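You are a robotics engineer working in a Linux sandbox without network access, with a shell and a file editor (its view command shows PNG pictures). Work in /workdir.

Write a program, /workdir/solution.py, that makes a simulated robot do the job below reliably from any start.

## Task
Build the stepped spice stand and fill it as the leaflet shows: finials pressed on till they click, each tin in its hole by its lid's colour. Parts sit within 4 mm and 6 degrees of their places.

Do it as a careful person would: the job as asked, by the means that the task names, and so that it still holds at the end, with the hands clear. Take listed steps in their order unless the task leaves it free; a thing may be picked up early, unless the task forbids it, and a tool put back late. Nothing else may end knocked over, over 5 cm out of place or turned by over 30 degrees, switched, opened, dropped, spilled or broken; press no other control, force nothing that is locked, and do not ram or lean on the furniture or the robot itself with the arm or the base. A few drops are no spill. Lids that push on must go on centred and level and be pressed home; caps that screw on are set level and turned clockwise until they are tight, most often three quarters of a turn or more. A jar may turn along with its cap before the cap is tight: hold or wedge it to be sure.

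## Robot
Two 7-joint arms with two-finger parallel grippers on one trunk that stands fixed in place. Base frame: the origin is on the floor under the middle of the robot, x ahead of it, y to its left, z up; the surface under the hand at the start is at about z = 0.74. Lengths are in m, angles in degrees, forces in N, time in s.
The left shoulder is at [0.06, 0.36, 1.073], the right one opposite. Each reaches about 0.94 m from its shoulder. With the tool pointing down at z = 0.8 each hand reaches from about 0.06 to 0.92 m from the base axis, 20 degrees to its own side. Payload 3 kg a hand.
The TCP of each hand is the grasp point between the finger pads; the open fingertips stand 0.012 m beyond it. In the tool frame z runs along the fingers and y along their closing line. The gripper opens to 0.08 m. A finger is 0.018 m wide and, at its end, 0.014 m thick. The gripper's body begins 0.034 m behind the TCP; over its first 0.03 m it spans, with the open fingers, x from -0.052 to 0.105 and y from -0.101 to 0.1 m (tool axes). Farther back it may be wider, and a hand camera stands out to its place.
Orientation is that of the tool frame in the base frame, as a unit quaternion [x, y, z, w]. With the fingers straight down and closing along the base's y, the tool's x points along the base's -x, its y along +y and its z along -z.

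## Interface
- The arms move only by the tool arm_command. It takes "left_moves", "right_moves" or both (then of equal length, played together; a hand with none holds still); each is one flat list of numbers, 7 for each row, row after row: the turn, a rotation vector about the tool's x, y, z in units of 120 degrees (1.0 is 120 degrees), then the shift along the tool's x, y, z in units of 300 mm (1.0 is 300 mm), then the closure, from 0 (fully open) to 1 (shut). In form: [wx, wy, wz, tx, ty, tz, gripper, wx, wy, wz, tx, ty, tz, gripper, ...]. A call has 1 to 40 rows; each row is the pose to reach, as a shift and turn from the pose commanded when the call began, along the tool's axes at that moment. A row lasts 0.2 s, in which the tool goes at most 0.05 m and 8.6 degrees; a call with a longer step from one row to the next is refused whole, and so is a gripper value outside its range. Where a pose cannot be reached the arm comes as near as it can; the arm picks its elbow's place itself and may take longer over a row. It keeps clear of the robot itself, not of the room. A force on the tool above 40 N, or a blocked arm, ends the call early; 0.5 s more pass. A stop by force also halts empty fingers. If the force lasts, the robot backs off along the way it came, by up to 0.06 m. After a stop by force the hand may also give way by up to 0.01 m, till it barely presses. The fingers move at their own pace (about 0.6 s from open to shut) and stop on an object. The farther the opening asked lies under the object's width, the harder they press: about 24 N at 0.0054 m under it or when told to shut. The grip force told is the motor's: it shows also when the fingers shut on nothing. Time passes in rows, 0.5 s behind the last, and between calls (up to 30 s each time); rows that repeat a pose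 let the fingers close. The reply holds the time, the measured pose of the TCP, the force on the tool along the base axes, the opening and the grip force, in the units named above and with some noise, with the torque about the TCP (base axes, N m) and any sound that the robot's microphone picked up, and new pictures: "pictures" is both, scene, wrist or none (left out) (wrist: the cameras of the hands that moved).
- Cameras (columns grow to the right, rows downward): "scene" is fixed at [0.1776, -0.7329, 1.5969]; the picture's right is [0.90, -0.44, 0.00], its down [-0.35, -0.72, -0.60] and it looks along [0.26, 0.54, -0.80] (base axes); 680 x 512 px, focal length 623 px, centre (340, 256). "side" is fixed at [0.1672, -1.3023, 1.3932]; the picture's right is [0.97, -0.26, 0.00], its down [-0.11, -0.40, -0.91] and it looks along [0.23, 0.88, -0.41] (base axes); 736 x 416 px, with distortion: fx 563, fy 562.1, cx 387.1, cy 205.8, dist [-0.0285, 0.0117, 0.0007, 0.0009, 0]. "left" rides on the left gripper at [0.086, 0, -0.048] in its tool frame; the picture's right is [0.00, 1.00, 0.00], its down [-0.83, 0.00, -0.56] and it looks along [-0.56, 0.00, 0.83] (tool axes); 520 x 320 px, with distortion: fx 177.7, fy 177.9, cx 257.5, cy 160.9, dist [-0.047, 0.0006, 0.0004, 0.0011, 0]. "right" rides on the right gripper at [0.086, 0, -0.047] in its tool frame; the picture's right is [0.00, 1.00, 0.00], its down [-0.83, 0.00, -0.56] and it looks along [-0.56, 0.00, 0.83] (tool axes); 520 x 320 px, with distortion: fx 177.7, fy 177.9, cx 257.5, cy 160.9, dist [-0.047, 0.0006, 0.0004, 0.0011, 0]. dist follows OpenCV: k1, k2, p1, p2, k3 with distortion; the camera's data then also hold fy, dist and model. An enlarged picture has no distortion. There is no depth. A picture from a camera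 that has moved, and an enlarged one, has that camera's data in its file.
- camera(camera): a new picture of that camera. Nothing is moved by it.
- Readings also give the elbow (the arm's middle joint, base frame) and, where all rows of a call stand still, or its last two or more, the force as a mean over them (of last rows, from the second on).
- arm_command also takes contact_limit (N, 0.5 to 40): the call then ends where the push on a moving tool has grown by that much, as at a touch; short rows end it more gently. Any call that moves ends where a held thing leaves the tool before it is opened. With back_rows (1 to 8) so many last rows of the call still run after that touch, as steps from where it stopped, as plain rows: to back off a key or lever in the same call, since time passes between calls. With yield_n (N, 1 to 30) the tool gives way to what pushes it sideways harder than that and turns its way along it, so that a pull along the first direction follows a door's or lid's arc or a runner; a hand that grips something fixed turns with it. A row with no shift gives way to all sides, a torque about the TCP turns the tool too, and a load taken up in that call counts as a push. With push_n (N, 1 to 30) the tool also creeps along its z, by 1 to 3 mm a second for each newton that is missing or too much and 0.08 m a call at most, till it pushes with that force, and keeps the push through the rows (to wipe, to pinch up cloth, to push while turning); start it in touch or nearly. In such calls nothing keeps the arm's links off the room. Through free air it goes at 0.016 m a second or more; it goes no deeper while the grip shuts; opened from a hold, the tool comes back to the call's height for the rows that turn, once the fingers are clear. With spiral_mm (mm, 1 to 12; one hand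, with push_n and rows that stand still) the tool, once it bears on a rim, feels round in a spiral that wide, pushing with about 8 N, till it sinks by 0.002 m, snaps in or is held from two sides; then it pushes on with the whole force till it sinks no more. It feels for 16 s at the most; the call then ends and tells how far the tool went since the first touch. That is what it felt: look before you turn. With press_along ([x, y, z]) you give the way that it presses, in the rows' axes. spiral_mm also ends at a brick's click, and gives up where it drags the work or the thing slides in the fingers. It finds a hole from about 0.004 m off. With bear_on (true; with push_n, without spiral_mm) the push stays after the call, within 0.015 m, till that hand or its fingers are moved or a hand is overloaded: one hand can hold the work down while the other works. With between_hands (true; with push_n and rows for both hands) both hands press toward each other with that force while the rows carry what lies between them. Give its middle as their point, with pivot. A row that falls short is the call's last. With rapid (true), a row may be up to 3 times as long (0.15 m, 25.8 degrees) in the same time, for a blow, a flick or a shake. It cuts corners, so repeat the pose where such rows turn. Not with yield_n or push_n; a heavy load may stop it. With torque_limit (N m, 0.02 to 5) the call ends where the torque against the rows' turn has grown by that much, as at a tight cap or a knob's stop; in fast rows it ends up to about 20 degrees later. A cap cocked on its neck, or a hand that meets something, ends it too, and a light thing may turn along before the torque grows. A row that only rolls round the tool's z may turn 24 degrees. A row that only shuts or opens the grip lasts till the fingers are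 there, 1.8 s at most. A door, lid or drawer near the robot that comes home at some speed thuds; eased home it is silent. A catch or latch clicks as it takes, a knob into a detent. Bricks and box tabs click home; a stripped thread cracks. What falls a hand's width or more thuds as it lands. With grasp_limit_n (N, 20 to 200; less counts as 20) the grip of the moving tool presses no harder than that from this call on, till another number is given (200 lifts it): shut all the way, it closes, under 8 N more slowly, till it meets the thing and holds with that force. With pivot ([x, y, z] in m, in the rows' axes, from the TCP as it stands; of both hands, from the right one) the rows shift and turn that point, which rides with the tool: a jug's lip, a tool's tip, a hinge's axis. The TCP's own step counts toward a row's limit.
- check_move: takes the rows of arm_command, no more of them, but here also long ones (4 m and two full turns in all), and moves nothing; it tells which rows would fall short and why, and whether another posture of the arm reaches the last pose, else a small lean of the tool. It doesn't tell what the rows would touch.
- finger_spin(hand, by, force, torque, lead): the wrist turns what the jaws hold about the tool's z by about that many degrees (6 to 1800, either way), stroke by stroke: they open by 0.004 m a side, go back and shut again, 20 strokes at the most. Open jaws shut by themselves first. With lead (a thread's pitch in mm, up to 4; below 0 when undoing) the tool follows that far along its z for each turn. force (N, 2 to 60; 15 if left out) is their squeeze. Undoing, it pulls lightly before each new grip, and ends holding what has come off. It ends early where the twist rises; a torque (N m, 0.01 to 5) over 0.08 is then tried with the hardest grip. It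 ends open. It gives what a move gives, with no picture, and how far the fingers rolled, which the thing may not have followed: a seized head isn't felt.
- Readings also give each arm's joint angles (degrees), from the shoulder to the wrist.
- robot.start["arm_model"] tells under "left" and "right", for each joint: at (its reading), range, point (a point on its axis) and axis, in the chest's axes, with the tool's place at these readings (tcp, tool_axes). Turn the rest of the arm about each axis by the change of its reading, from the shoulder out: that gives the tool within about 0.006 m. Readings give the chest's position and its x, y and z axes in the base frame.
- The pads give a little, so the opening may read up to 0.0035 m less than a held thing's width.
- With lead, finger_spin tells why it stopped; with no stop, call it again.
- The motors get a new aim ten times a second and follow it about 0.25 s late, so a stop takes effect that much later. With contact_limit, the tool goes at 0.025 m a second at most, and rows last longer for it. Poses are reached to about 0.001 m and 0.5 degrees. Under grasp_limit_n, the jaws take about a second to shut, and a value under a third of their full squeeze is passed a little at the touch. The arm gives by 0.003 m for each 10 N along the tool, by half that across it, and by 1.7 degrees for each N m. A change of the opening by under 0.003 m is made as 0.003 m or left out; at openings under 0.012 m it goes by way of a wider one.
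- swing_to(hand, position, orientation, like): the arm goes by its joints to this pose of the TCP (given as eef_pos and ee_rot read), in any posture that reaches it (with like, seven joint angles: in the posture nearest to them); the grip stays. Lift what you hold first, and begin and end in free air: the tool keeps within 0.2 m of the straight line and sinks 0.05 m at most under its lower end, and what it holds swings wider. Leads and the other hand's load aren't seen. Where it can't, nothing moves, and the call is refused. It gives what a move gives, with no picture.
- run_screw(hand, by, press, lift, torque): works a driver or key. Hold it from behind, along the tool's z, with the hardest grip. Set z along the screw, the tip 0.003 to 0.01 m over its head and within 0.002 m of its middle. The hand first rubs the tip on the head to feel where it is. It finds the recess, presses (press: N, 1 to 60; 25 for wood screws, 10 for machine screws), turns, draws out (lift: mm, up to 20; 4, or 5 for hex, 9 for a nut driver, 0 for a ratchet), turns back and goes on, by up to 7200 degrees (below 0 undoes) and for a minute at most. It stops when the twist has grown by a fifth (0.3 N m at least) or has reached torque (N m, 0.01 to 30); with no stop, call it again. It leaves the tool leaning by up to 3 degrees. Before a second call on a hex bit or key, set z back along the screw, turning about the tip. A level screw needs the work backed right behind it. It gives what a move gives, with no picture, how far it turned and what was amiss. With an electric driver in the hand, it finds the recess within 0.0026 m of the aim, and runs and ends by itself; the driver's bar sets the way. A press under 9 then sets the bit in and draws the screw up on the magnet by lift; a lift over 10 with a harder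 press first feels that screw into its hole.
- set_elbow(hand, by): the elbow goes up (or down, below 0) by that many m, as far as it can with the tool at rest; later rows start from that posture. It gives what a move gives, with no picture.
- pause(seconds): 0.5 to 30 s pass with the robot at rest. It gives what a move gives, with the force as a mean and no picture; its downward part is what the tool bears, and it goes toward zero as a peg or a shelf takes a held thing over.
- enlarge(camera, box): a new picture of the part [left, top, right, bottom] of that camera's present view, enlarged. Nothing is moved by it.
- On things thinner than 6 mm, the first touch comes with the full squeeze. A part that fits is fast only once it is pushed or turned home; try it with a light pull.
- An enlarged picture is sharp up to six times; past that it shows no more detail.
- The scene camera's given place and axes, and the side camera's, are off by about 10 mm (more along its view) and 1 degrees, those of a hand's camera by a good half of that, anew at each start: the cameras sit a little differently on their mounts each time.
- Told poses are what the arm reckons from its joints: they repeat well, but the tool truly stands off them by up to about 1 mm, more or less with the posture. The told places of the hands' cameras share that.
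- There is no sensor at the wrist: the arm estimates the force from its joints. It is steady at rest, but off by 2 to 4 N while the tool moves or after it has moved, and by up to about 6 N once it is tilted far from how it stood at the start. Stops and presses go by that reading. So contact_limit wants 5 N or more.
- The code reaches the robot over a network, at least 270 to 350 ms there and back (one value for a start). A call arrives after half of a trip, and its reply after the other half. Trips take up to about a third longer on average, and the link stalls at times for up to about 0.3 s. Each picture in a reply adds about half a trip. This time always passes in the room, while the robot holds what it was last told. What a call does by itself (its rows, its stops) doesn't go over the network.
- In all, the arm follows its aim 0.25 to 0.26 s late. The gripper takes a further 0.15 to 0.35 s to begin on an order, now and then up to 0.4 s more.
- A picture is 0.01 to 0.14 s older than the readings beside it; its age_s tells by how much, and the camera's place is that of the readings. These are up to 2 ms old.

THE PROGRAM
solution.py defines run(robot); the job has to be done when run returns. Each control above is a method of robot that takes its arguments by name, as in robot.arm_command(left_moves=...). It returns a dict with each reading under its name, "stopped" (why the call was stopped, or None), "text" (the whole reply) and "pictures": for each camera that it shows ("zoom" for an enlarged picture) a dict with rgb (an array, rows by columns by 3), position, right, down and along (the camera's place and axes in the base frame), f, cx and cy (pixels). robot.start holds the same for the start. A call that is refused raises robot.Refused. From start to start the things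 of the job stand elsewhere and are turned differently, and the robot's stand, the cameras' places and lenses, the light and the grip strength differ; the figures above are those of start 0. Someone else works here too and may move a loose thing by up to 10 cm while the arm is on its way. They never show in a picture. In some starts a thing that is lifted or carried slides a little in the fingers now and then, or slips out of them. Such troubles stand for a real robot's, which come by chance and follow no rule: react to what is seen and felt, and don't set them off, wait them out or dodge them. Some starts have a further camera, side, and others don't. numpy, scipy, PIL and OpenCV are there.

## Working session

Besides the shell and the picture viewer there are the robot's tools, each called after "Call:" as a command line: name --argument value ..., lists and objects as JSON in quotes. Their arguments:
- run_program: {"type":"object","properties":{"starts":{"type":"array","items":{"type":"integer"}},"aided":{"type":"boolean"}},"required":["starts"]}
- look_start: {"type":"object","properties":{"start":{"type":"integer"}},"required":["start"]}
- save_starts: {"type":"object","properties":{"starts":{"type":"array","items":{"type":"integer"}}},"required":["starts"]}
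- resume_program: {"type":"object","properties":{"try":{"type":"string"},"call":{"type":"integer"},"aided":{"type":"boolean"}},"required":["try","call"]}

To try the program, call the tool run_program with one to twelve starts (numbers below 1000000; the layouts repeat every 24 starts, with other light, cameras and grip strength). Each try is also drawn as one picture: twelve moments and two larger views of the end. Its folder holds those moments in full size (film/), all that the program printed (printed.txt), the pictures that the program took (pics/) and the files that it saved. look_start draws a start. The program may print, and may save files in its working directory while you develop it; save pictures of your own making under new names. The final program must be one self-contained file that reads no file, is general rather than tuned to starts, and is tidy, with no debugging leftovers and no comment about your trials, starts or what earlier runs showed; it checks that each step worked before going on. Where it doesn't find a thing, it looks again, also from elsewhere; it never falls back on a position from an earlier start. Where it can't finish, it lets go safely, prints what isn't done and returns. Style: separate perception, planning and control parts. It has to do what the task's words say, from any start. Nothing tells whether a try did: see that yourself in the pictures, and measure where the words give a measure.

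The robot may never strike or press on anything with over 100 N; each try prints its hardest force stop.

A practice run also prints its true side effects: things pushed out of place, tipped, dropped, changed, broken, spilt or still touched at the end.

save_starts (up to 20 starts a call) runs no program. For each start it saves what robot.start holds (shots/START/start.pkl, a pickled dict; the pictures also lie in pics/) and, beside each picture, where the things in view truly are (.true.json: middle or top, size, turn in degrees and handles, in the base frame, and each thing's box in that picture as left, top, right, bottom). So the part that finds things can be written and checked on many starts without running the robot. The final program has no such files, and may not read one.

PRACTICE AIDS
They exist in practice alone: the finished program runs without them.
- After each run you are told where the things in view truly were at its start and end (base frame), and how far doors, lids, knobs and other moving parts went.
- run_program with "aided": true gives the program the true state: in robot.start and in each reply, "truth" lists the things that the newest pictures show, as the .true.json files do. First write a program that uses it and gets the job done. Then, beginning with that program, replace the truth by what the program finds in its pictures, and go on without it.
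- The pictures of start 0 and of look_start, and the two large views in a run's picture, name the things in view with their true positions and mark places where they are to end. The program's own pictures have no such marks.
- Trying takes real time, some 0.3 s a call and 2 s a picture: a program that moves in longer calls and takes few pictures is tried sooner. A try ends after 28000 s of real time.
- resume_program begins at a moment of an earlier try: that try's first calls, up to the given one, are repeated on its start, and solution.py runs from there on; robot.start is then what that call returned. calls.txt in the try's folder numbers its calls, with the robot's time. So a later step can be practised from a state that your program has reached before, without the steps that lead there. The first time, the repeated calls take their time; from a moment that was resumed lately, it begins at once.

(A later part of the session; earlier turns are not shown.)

View /tmp/a.png

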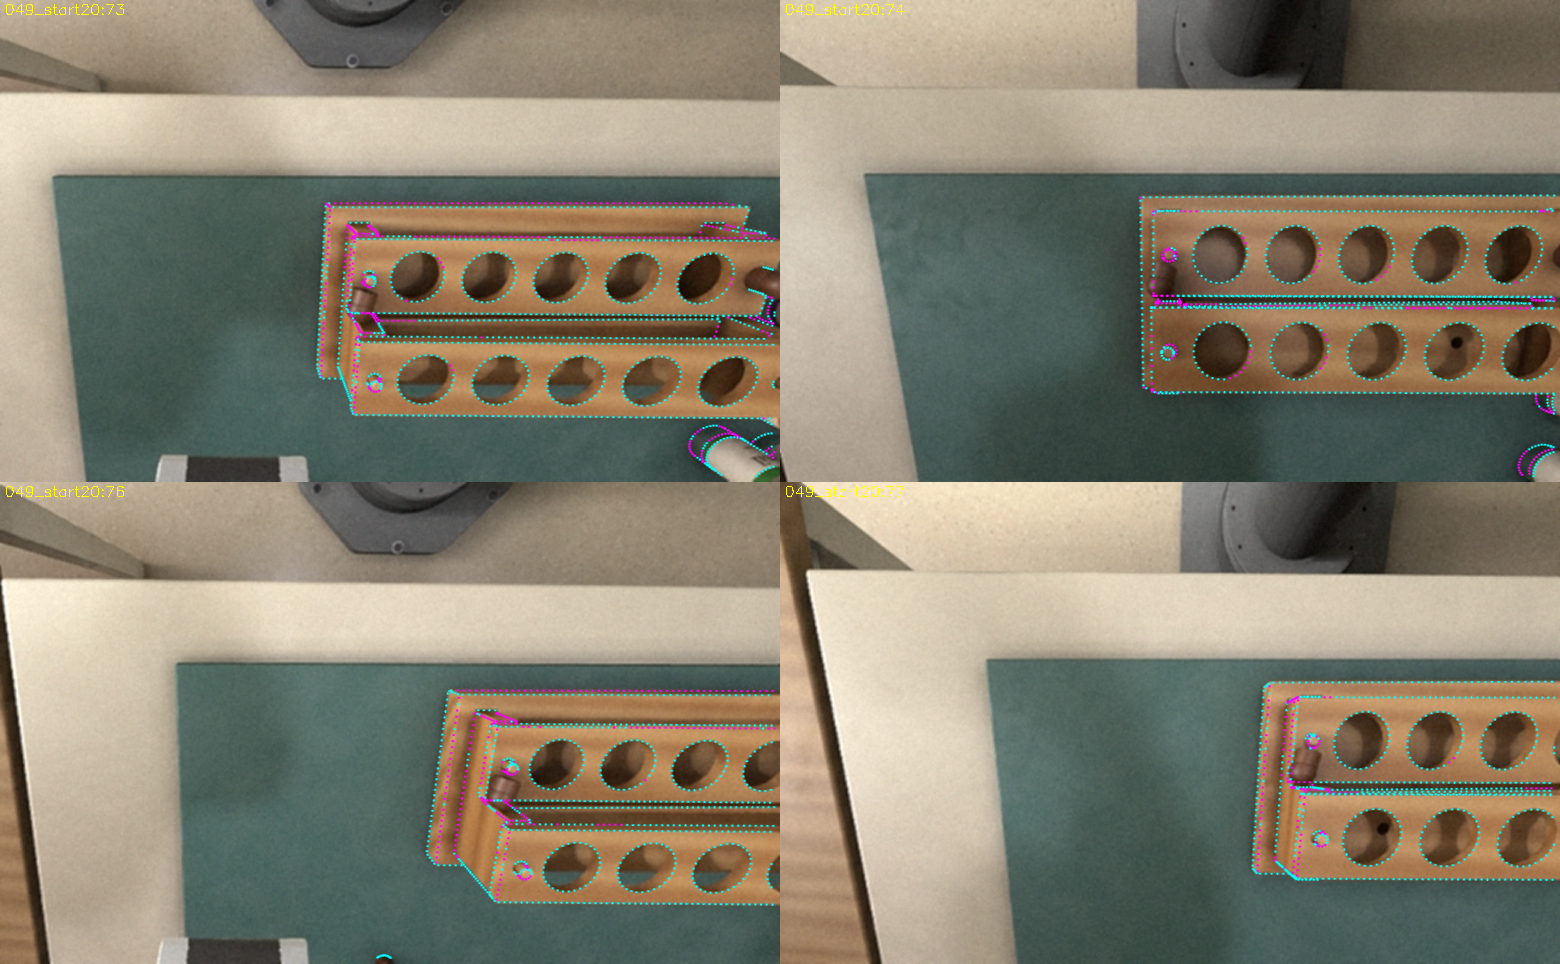

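```bash
cd /workdir; wc -l dev/src/*.py; cat dev/build.sh
```

```text
   103 dev/src/00_geometry.py
   270 dev/src/10_models.py
   210 dev/src/20_vision.py
   398 dev/src/30_search.py
   413 dev/src/40_planning.py
   183 dev/src/50_control.py
   472 dev/src/60_job.py
  2049 total
#!/bin/sh
# build.sh [extra files]: dev build with trace; build.sh final: clean build
cd /workdir/dev
if [ "$1" = final ]; then cat src/*.py > ../solution.py; else cat src/*.py trace.py "$@" > ../solution.py; fi
python3 -m py_compile ../solution.py && wc -l ../solution.py
```

```bash
cd /workdir/dev; cat src/60_job.py
```

```text
# ======================================================================================
# The job
# ======================================================================================

def patch(middle, half_x, half_y, height=0.0):
    """Points that span a piece of the table."""
    return np.asarray(middle) + np.array(list(product((-half_x, 0, half_x), (-half_y, 0, half_y), (0, height))))


def close_ups(things, margin):
    """Sets of points for pictures of things of one shape: one set or, if they are long, one for each end."""
    shape = things[0].shape
    low, high = shape.low - margin, shape.high + margin
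    spans = [(low[1], -0.04), (0.04, high[1])] if high[1] > 0.1 else [(low[1], high[1])]
    boxes = [list(product((low[0], high[0]), span, (low[2], high[2]))) for span in spans]
    return [np.vstack([transform(thing.pose, box) for thing in things]) for box in boxes]


class Job:
    ATTEMPTS = 8

    def __init__(self, robot):
        self.scene, self.seats = Scene(), []
        self.hands = {name: Hand(robot, name) for name in ("right", "left")}
        self.arms = [hand.arm for hand in self.hands.values()]
        self.out, self.tried, self.lost = set(self.hands), [], 0

    @property
    def plinth(self):
        return self.scene.stand[0]

    # ---------------------------------------------------------------- moving

    def hand_for(self, point):
        """The hand on a point's side; near the middle, the one that is at work."""
        return max(self.hands.values(),
                   key=lambda hand: bool(hand.load) + hand.arm.side * point[1] + 0.2 * (hand.name in self.out))

    def call_out(self, hand):
        """Let a hand have the table to itself."""
        for other in self.hands.values():
            if other is not hand:
                self.park(other)
        self.out.add(hand.name)

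    def go(self, hand, pose):
        """Take a hand to a pose, clear of all known things and with the other hand out of the way."""
        self.call_out(hand)
        self.move(hand, pose)

    def move(self, hand, pose):
        apart = [hand.load.thing] if hand.load else []
        opening = max(hand.opening, hand.FULL_OPENING * (1 - hand.closure))
        hand.travel(Clearance(self.scene, *apart).route(hand.arm, hand.pose, pose, opening, hand.load))

    def park(self, hand):
        if hand.name in self.out:
            self.move(hand, hand.arm.parked)
            self.out.remove(hand.name)

    def look_from(self, hand, camera, heading, tilt, *patches):
        self.go(hand, hand.stance_to_see(np.asarray(camera), heading, tilt))
        return [hand.look(points) for points in patches]

    # ---------------------------------------------------------------- looking round

    def find_plinth(self):
        hand = self.hands["right"]
        for x, y in ((0.42, -0.12), (0.5, 0.1), (0.5, -0.3), (0.32, 0.0)):
            middle = np.array([x + 0.1, y, MAT_Z])
            views = self.look_from(hand, (x, y, 1.22), 0, 18, patch(middle, 0.28, 0.42))
            self.scene.find(PLINTH, TopView(views, middle[:2], (0.28, 0.35)), blur=6 * MM)
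            if self.scene.things:
                self.scene.stand = self.scene.things[:1]
                return views
        raise Trouble("no plinth in sight")

    def circle_plinth(self, hand):
        """Views of the plinth from all round and from far to the hand's side, to calibrate its camera by."""
        middle, side, views = place_of(self.plinth.pose), hand.arm.side, []
        for heading, tilt, slant in ((20, 10, 15), (-50, 28, 0), (-110, 0, 28), (-170, 22, 8)):
            camera = middle + 0.29 * (UP - np.tan(np.radians(slant)) * turn(z=side * heading)[:3, 0])
            views += self.look_from(hand, camera, side * heading, tilt, patch(middle + (0.02, 0, 0), 0.1, 0.17, 0.02))
        for y in (0.15, 0.37):
            patches = [patch(middle + (x, side * (0.1 + y / 2), 0), 0.14, 0.22, 0.08) for x in (-0.02, 0.2)]
            views += self.look_from(hand, middle + (0.02, side * y, 0.38), 0, 18, *patches)
        return views

    def calibrate(self, hand, views, spread):
        """Find the camera's true mount and its colour cast, and which way round the plinth stands."""
        fit([Group([self.plinth], spread)], views, [], 12 * MM, hand.eye)
        _, plinth = self.scene.weigh(self.plinth, views, MM)
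        self.plinth.pose = plinth.pose
        if credit(self.plinth, views, []) < LIKELY:
            raise Trouble(f"the {hand.name} camera doesn't show the plinth clearly")
        hand.eye.cast = colour_cast(self.plinth, views)

    def survey(self):
        """Find all things, calibrate both cameras and read the leaflet."""
        scene, right, left = self.scene, self.hands["right"], self.hands["left"]
        views = self.find_plinth()
        views += self.circle_plinth(right)
        self.calibrate(right, views, (15, 15, 0.3, 0.05, 0.05, 3))
        self.read_order(right)
        views += self.circle_plinth(left)
        self.calibrate(left, [view for view in views if view.eye is left.eye], (0.5, 0.5, 0.1, 0.05, 0.05, 0.3))
        middle, half = self.plinth.middle[:2] + (0.08, -0.04), (0.3, 0.56)
        scene.mat = find_mat(views, middle, half)
        high = [view for view in views if place_of(view.pose)[2] > 1.1]
        top = TopView(high, middle, half, scene.loose(LEAFLET))
        self.find_missing(high, top)
        for hand in self.hands.values():
            groups = [Group([thing], scene.looseness(thing)) for thing in scene.things]
            fit(groups, [view for view in views if view.eye is hand.eye], [], 1.5 * MM, hand.eye)
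        scene.review(top)

    def read_order(self, hand):
        """Find the leaflet behind the plinth and take the places of the tins from it."""
        middle, views = place_of(self.plinth.pose), []
        for y in (-0.16, -0.03, -0.3, 0.12):
            behind = patch(middle + (0.35, y, 0), 0.07, 0.24, 0.08)
            views += self.look_from(hand, middle + (0.12, y, 0.36), 0, 8, behind)
            if len(views) > 1:
                self.scene.find(LEAFLET, TopView(views, middle[:2] + (0.35, -0.1), (0.12, 0.42)))
            for leaflet in self.scene.loose(LEAFLET):
                if colours := read_leaflet(leaflet, views):
                    self.seats = stand_seats(colours)
                    return
        raise Trouble("the leaflet can't be read")

    def find_missing(self, views, top):
        for shape in self.scene.KIT:
            self.scene.find(shape, top)
        self.scene.name_tins(views)

    def inspect(self, spot):
        """Look at the things round a point from three sides, and bring the scene up to date there."""
        hand, middle, views = self.hand_for(spot), np.array([*spot[:2], MAT_Z]), []
        for x, y in ((-0.1, -0.09), (0.02, 0.0), (-0.1, 0.09)):
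            views += self.look_from(hand, middle + (x, y, 0.38), 0, 18, patch(middle, 0.17, 0.2, 0.06))
        top = TopView(views, middle[:2], (0.19, 0.22), [hand.load.thing] if hand.load else [])
        self.scene.review(top)
        for seat in self.seats:  # a tin that has fallen into a hole shows too little to be found otherwise
            if seat.shape is TIN and seat.guided:
                self.scene.find_at(Thing(TIN, seat.goal(self.plinth)), views)
        self.find_missing(views, top)
        return views

    def search(self, near):
        """Look round a point, and then all over the table while more parts are missing than count as lost."""
        self.inspect(near)
        zones = [place_of(self.plinth.pose) + (x, y, 0) for x in (-0.03, 0.22) for y in (-0.5, -0.24, 0.02, 0.28, 0.5)]
        for zone in sorted(zones, key=lambda zone: norm(zone[:2] - near[:2])):
            if self.scene.missing_parts() > self.lost:
                self.inspect(zone)
        self.lost = self.scene.missing_parts()

    # ---------------------------------------------------------------- handling

    def take(self, plan):
        """Look at a thing from close by, and grip it."""
        hand, thing, grip = self.hands[plan.arm.name], plan.thing, plan.grip
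        self.tried.append((plan.arm, grip))
        back = max(0.0, thing.corners[:, 2].max() - plan.take[2, 3]) + 30 * MM
        hand.closure = 1 - grip.wide / hand.FULL_OPENING
        self.go(hand, backed_off(plan.take, thing, back))
        held_as, place = inverse(thing.pose) @ plan.take, thing.middle
        views = [hand.look(points) for points in close_ups([thing], 22 * MM)]
        if self.scene.settle(thing, views, 3 * MM) < LIKELY:
            self.scene.things.remove(thing)
            raise Trouble(f"the {thing.name} isn't where it was", place)
        if thing.shape is TIN and not self.scene.confirm_colour(thing, views):
            raise Trouble(f"the tin has a {thing.colour} lid", place)
        tool = thing.pose @ held_as
        if hand.creep([backed_off(tool, thing, back - 8 * MM), tool], 5 * MM, 10)["stopped"]:
            if pose_gap(hand.pose, tool)[0] > 4 * MM:
                if grip.leans:
                    plan.arm.shunned.append(plan.take)
                raise Trouble(f"the fingers met something on their way to the {thing.name}", place)
            tool = hand.pose
        if not hand.grip(Load(thing, inverse(tool) @ thing.pose, grip.width, thing.pose)):
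            hand.set_opening(grip.wide)
            raise Trouble(f"the fingers missed the {thing.name}", place)
        return hand

    def sight(self, hand, seat, blur):
        """Measure in the same pictures how the hand holds its part and where the stand is."""
        thing, scene = hand.load.thing, self.scene
        guides = [guide.thing for guide, _ in seat.guides]
        goal = Thing(thing.shape, nearest_alike(seat.goal(self.plinth), thing.shape, thing.pose))
        views = [hand.look(points) for points in close_ups([thing, goal], 20 * MM)]
        if scene.fit_held(thing, views[-1].tool, views, blur) < 0.45:
            raise Trouble(f"the {thing.name} isn't in the fingers as it was", thing.middle)
        hand.load.pose = inverse(views[-1].tool) @ thing.pose
        fit([Group(scene.stand, (2, 2, 0.3, 0.05, 0.05, 0.5))], views, scene.things, blur)
        if guides:
            fit([Group([guide], (0.5, 0.5, 0.1, 0.2, 0.2, 0.2)) for guide in guides], views, scene.things, 0.7 * MM)
        support, count = edge_support(scene.stand, views, scene.things)
        if support < 0.4 and count > 30:
            raise Trouble("the stand isn't where it was", self.plinth.middle)

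    def insert(self, hand, seat, leave):
        """Line the held part up over its place and lower it home, feeling for the hole if it misses."""
        def tool_at(height):
            goal = nearest_alike(seat.goal(self.plinth), seat.shape, leave @ hand.load.pose)
            return shift(z=height) @ goal @ inverse(hand.load.pose)

        def height():
            return hand.load.thing.pose[2, 3] - seat.goal(self.plinth)[2, 3]

        rest = (leave @ hand.load.pose)[2, 3] - seat.goal(self.plinth)[2, 3]
        rest = rest if rest > 1.5 * MM and seat.fall else 0.0
        overview = 90 * MM if seat.shape is RISER else seat.entry + 25 * MM
        self.go(hand, tool_at(overview))
        for _ in range(3):
            self.sight(hand, seat, 3 * MM)
            hand.travel([tool_at(seat.entry + 5 * MM)], 15 * MM)
            self.sight(hand, seat, MM)
            end = tool_at(rest or -5 * MM)
            hand.creep([tool_at(seat.entry + 2 * MM), end], 2.5 * MM, 7)
            if height() > rest + 4 * MM:
                hand.feel_in()
                if rest + 4 * MM < height() < seat.entry - 3 * MM:
                    hand.creep([shift(z=end[2, 3] - hand.pose[2, 3]) @ hand.pose], 2.5 * MM, 10)
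            if height() < rest + 4 * MM:
                return
            hand.travel([shift(z=overview - height()) @ hand.pose], 15 * MM)
        raise Trouble(f"the {seat.name} doesn't go into its place", hand.load.thing.middle)

    def press(self, hand, finial):
        """Press a finial that stands on its pin with the shut fingertips, till it clicks."""
        hand.closure = 1.0
        tips = shift(z=FINIAL_HEIGHT * MM + FINGERTIPS) @ FINGERS_DOWN
        _, touch = best_stance(Clearance(self.scene, finial), hand.arm, frame(place_of(finial.pose)), FINIAL, tips, 0.0)
        for force in (20, 30):
            self.go(hand, shift(z=12 * MM) @ touch)
            hand.set_opening(0.0)
            hand.creep([shift(z=-22 * MM) @ touch], 1.5 * MM, force)
            if hand.clicked:
                break
        hand.closure = 0.7
        hand.travel([shift(z=20 * MM) @ touch], 15 * MM)

    def set_down(self, hand, leave):
        """Lower the held thing till it stands, let go of it, and check that it stays."""
        self.go(hand, shift(z=20 * MM) @ leave)
        hand.creep([shift(z=-10 * MM) @ leave], 2.5 * MM, 7)
        load = self.let_go(hand)
        views = [hand.look(points) for points in close_ups([load.thing], 22 * MM)]
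        if self.scene.settle(load.thing, views, 3 * MM) < LIKELY and hand.carried_off(load):
            raise Trouble(f"the {load.thing.name} came along on a finger", load.thing.middle)

    def let_go(self, hand):
        """Open the fingers a little and lift them clear. Returns what they held."""
        load, hand.load = hand.load, None
        hand.set_opening(load.width + 2 * RELEASE_GAP)
        rise = max(0.0, load.thing.corners[:, 2].max() - hand.pose[2, 3]) + 35 * MM
        clear = backed_off(hand.aim.pose, load.thing, rise)
        if load.clung:  # strip it off the finger, against what it stands on
            hand.creep([shift(z=-16 * MM) @ hand.aim.pose], 2 * MM, min(14 + 7 * load.clung, 32))
        hand.travel([clear], 15 * MM)
        return load

    def roll(self, plan):
        """Roll a thing under the shut fingertips, and look where it has come to rest."""
        hand = self.hands[plan.arm.name]
        hand.closure = 1.0
        self.go(hand, shift(z=20 * MM) @ plan.take)
        hand.set_opening(0.0)
        hand.creep([shift(z=-6 * MM) @ plan.take], 1.5 * MM, 5)
        stroke = plan.leave @ inverse(plan.take)
        hand.follow(hand.arm.way(hand.aim.pose, stroke @ hand.aim.pose, 4 * MM, 2), push_n=5)
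        hand.travel([shift(z=40 * MM) @ hand.pose], 10 * MM)
        self.search(plan.thing.middle)

    def seated(self, hand, seat, thing):
        """Check from above that a part sits in its place."""
        scene = self.scene
        thing.pose = nearest_alike(seat.goal(self.plinth), seat.shape, thing.pose)
        views = [hand.look(points) for points in close_ups([thing], 22 * MM)]
        groups = [Group(scene.stand, (1, 1, 0.3, 0.05, 0.05, 0.3)), Group([thing], SNUG)]
        fit(groups, views, scene.things, 1.5 * MM)
        return credit(thing, views, scene.things) > 0.45 and seat.holds(thing, self.plinth)

    # ---------------------------------------------------------------- the steps

    def qualms(self, arm, grip):
        """What speaks against an arm and a grip: that the arm is parked, or that they were tried for this seat."""
        parked = arm.name not in self.out
        return parked + sum(0.3 + 0.4 * (used is grip) for by, used in self.tried if by is arm)

    def planner(self, thing):
        return Planner(self.scene, self.arms, thing, self.qualms)

    def rehearse(self, plan):
        """Have the robot check a plan's moves. If they would fall short, the arm shuns the stance that is to blame."""
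        hand, corners = self.hands[plan.arm.name], []
        self.call_out(hand)
        for stance in (plan.take, plan.leave):
            corners += [shift(z=rise * MM) @ stance for rise in (80, 0, 80)]
            if not hand.reaches(corners + [hand.arm.at_ease]):
                hand.arm.shunned.append(stance)
                return False
        return True

    def best_plan(self, things, kind):
        """The best plan of a kind for any of the things, among those that the arms can carry out."""
        planners = [self.planner(thing) for thing in things]
        for _ in range(10):
            plan = cheapest(map(kind, planners))
            if plan is None or self.rehearse(plan):
                return plan
        return None

    def candidates(self, seat):
        return list(filter(seat.suits, self.scene.loose(seat.shape)))

    def next_to_move(self, seat):
        """The parts that suit a seat or, before them, one that has fallen into it, onto them or onto the stand."""
        candidates, goal = self.candidates(seat), Thing(seat.shape, seat.goal(self.plinth))
        fallen = [thing for thing in self.scene.loose(*self.scene.PARTS)
                  if any(map(thing.lies_over, [goal, *candidates] + [self.plinth] * seat.suits(thing)))]
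        return sorted(fallen, key=seat.suits)[:1] or candidates

    def rearrange(self, things):
        """Make one of some like things easier to take: topple, move or roll it, or move a tin that hems it in."""
        seat = next(seat for seat in self.seats if seat.suits(things[0]) and seat.thing is None)
        if plan := self.best_plan(things, Planner.topple):
            self.set_down(self.take(plan), plan.leave)
            self.search(place_of(plan.leave))
        elif plan := self.best_plan(things, lambda planner: planner.detour(seat)):
            self.set_down(self.take(plan), plan.leave)
        elif plan := self.best_plan(things, Planner.roll):
            self.roll(plan)
        elif plan := self.best_plan(self.tins_hemming(things[0]), Planner.aside):
            self.unseat(plan.thing)
            self.set_down(self.take(plan), plan.leave)
        else:
            raise Trouble(f"no way to take the {things[0].name}", things[0].middle)

    def tins_hemming(self, thing):
        return list(filter(self.planner(thing).hemmed_in_by, [tin for tin in self.scene.things if tin.shape is TIN]))

    def unseat(self, thing):
        """Count a thing as loose again."""
        for seat in self.seats:
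            if seat.thing is thing:
                seat.thing = None
                self.scene.stand.remove(thing)

    def plan_for(self, seat):
        """A transfer of a loose part straight to its seat; if there is none yet, things are rearranged first."""
        for _ in range(4):
            if things := self.next_to_move(seat):
                if seat.suits(things[0]) and (plan := self.best_plan(things, lambda planner: planner.to_seat(seat))):
                    return plan
                self.rearrange(things)
        raise Trouble(f"no way to bring the {seat.name} to its place", self.plinth.middle)

    def carry_to(self, seat):
        """Bring a loose part to its seat. Returns the hand and the part."""
        plan = self.plan_for(seat)
        hand = self.take(plan)
        hand.clicked = False
        for _ in range(4):
            self.insert(hand, seat, plan.leave)
            load = self.let_go(hand)
            if self.seated(hand, seat, plan.thing):
                return hand, plan.thing
            if not hand.carried_off(load):
                break
        raise Trouble(f"the {seat.name} doesn't sit in its place", plan.thing.middle)

    def bring(self, seat):
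        there = [thing for thing in self.candidates(seat) if seat.holds(thing, self.plinth)]
        hand, thing = (self.hand_for(there[0].middle), there[0]) if there else self.carry_to(seat)
        if seat.shape is FINIAL and (there or not hand.clicked):
            self.press(hand, thing)
            if not self.seated(hand, seat, thing):
                raise Trouble(f"the {seat.name} came off its pin", thing.middle)
            if not hand.clicked:
                print(f"{seat.name}: pressed hard, but no click was heard")
        seat.thing = thing
        self.scene.stand.append(thing)

    def put_away(self, hand):
        """Set the held thing on a free spot or, if there is none, where it was taken from."""
        load, planner = hand.load, self.planner(hand.load.thing)
        hold, opening = inverse(load.pose), load.width + 2 * RELEASE_GAP
        stances = (best_stance(planner.clearance, hand.arm, spot, load.thing.shape, hold, opening)
                   for spot in planner.free_spots(0))
        self.set_down(hand, next((tool for cost, tool in stances if cost < np.inf), load.origin @ hold))

    def empty_hands(self):
        """Put away what a hand still holds, and forget where a thing is that has slipped out."""
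        for hand in self.hands.values():
            if hand.load and hand.opening < hand.load.width - 6 * MM:
                self.scene.things.remove(hand.load.thing)
                hand.load = None
            if hand.load:
                self.put_away(hand)

    def fill(self, seat):
        """Bring a part to its seat; after any trouble, empty the hands, look round and begin again."""
        self.tried, place = [], None
        for arm in self.arms:
            arm.shunned.clear()
        for _ in range(self.ATTEMPTS):
            try:
                self.empty_hands()
                if place is not None:
                    self.search(place)
                if not self.candidates(seat):
                    self.lost = 0
                    self.search(self.plinth.middle)
                if self.candidates(seat):
                    self.bring(seat)
                return
            except Trouble as trouble:
                print(f"{seat.name}: {trouble}")
                place = trouble.place

    def check_tins(self):
        """Look at the stand once more, and count the seats as empty that don't show their tins."""
        scene, views = self.scene, self.inspect(self.plinth.middle)
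        for seat in self.seats:
            if seat.shape is TIN and (tin := seat.thing):
                if scene.settle(tin, views, 1.5 * MM) < LIKELY or not seat.holds(tin, self.plinth):
                    print(f"{seat.name}: not seen in its hole")
                    self.unseat(tin)
                    scene.things.remove(tin)

    def build(self):
        """Take the steps in the leaflet's order. Only a part that carries others ends the job if it fails."""
        self.survey()
        if self.scene.missing_parts():
            self.search(self.plinth.middle + (0.05, 0.3, 0))
        for _ in range(3):
            for seat in self.seats:
                if seat.thing is None:
                    self.fill(seat)
                if seat.thing is None and seat.shape not in (FINIAL, TIN):
                    return
            self.check_tins()
            if all(seat.thing for seat in self.seats):
                return

    def withdraw(self):
        """Let go of everything and take both hands away from the stand."""
        for _ in range(self.ATTEMPTS):
            try:
                self.empty_hands()
                for hand in self.hands.values():
                    self.park(hand)
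                return
            except Trouble as trouble:
                print(f"while withdrawing: {trouble}")

    def run(self):
        try:
            self.build()
        except Trouble as trouble:
            print(f"giving up: {trouble}")
        self.withdraw()
        undone = [seat.name for seat in self.seats if seat.thing is None] if self.seats else ["the whole stand"]
        print("not done: " + ", ".join(undone) if undone else "the stand is built and filled")


def run(robot):
    Job(robot).run()
```

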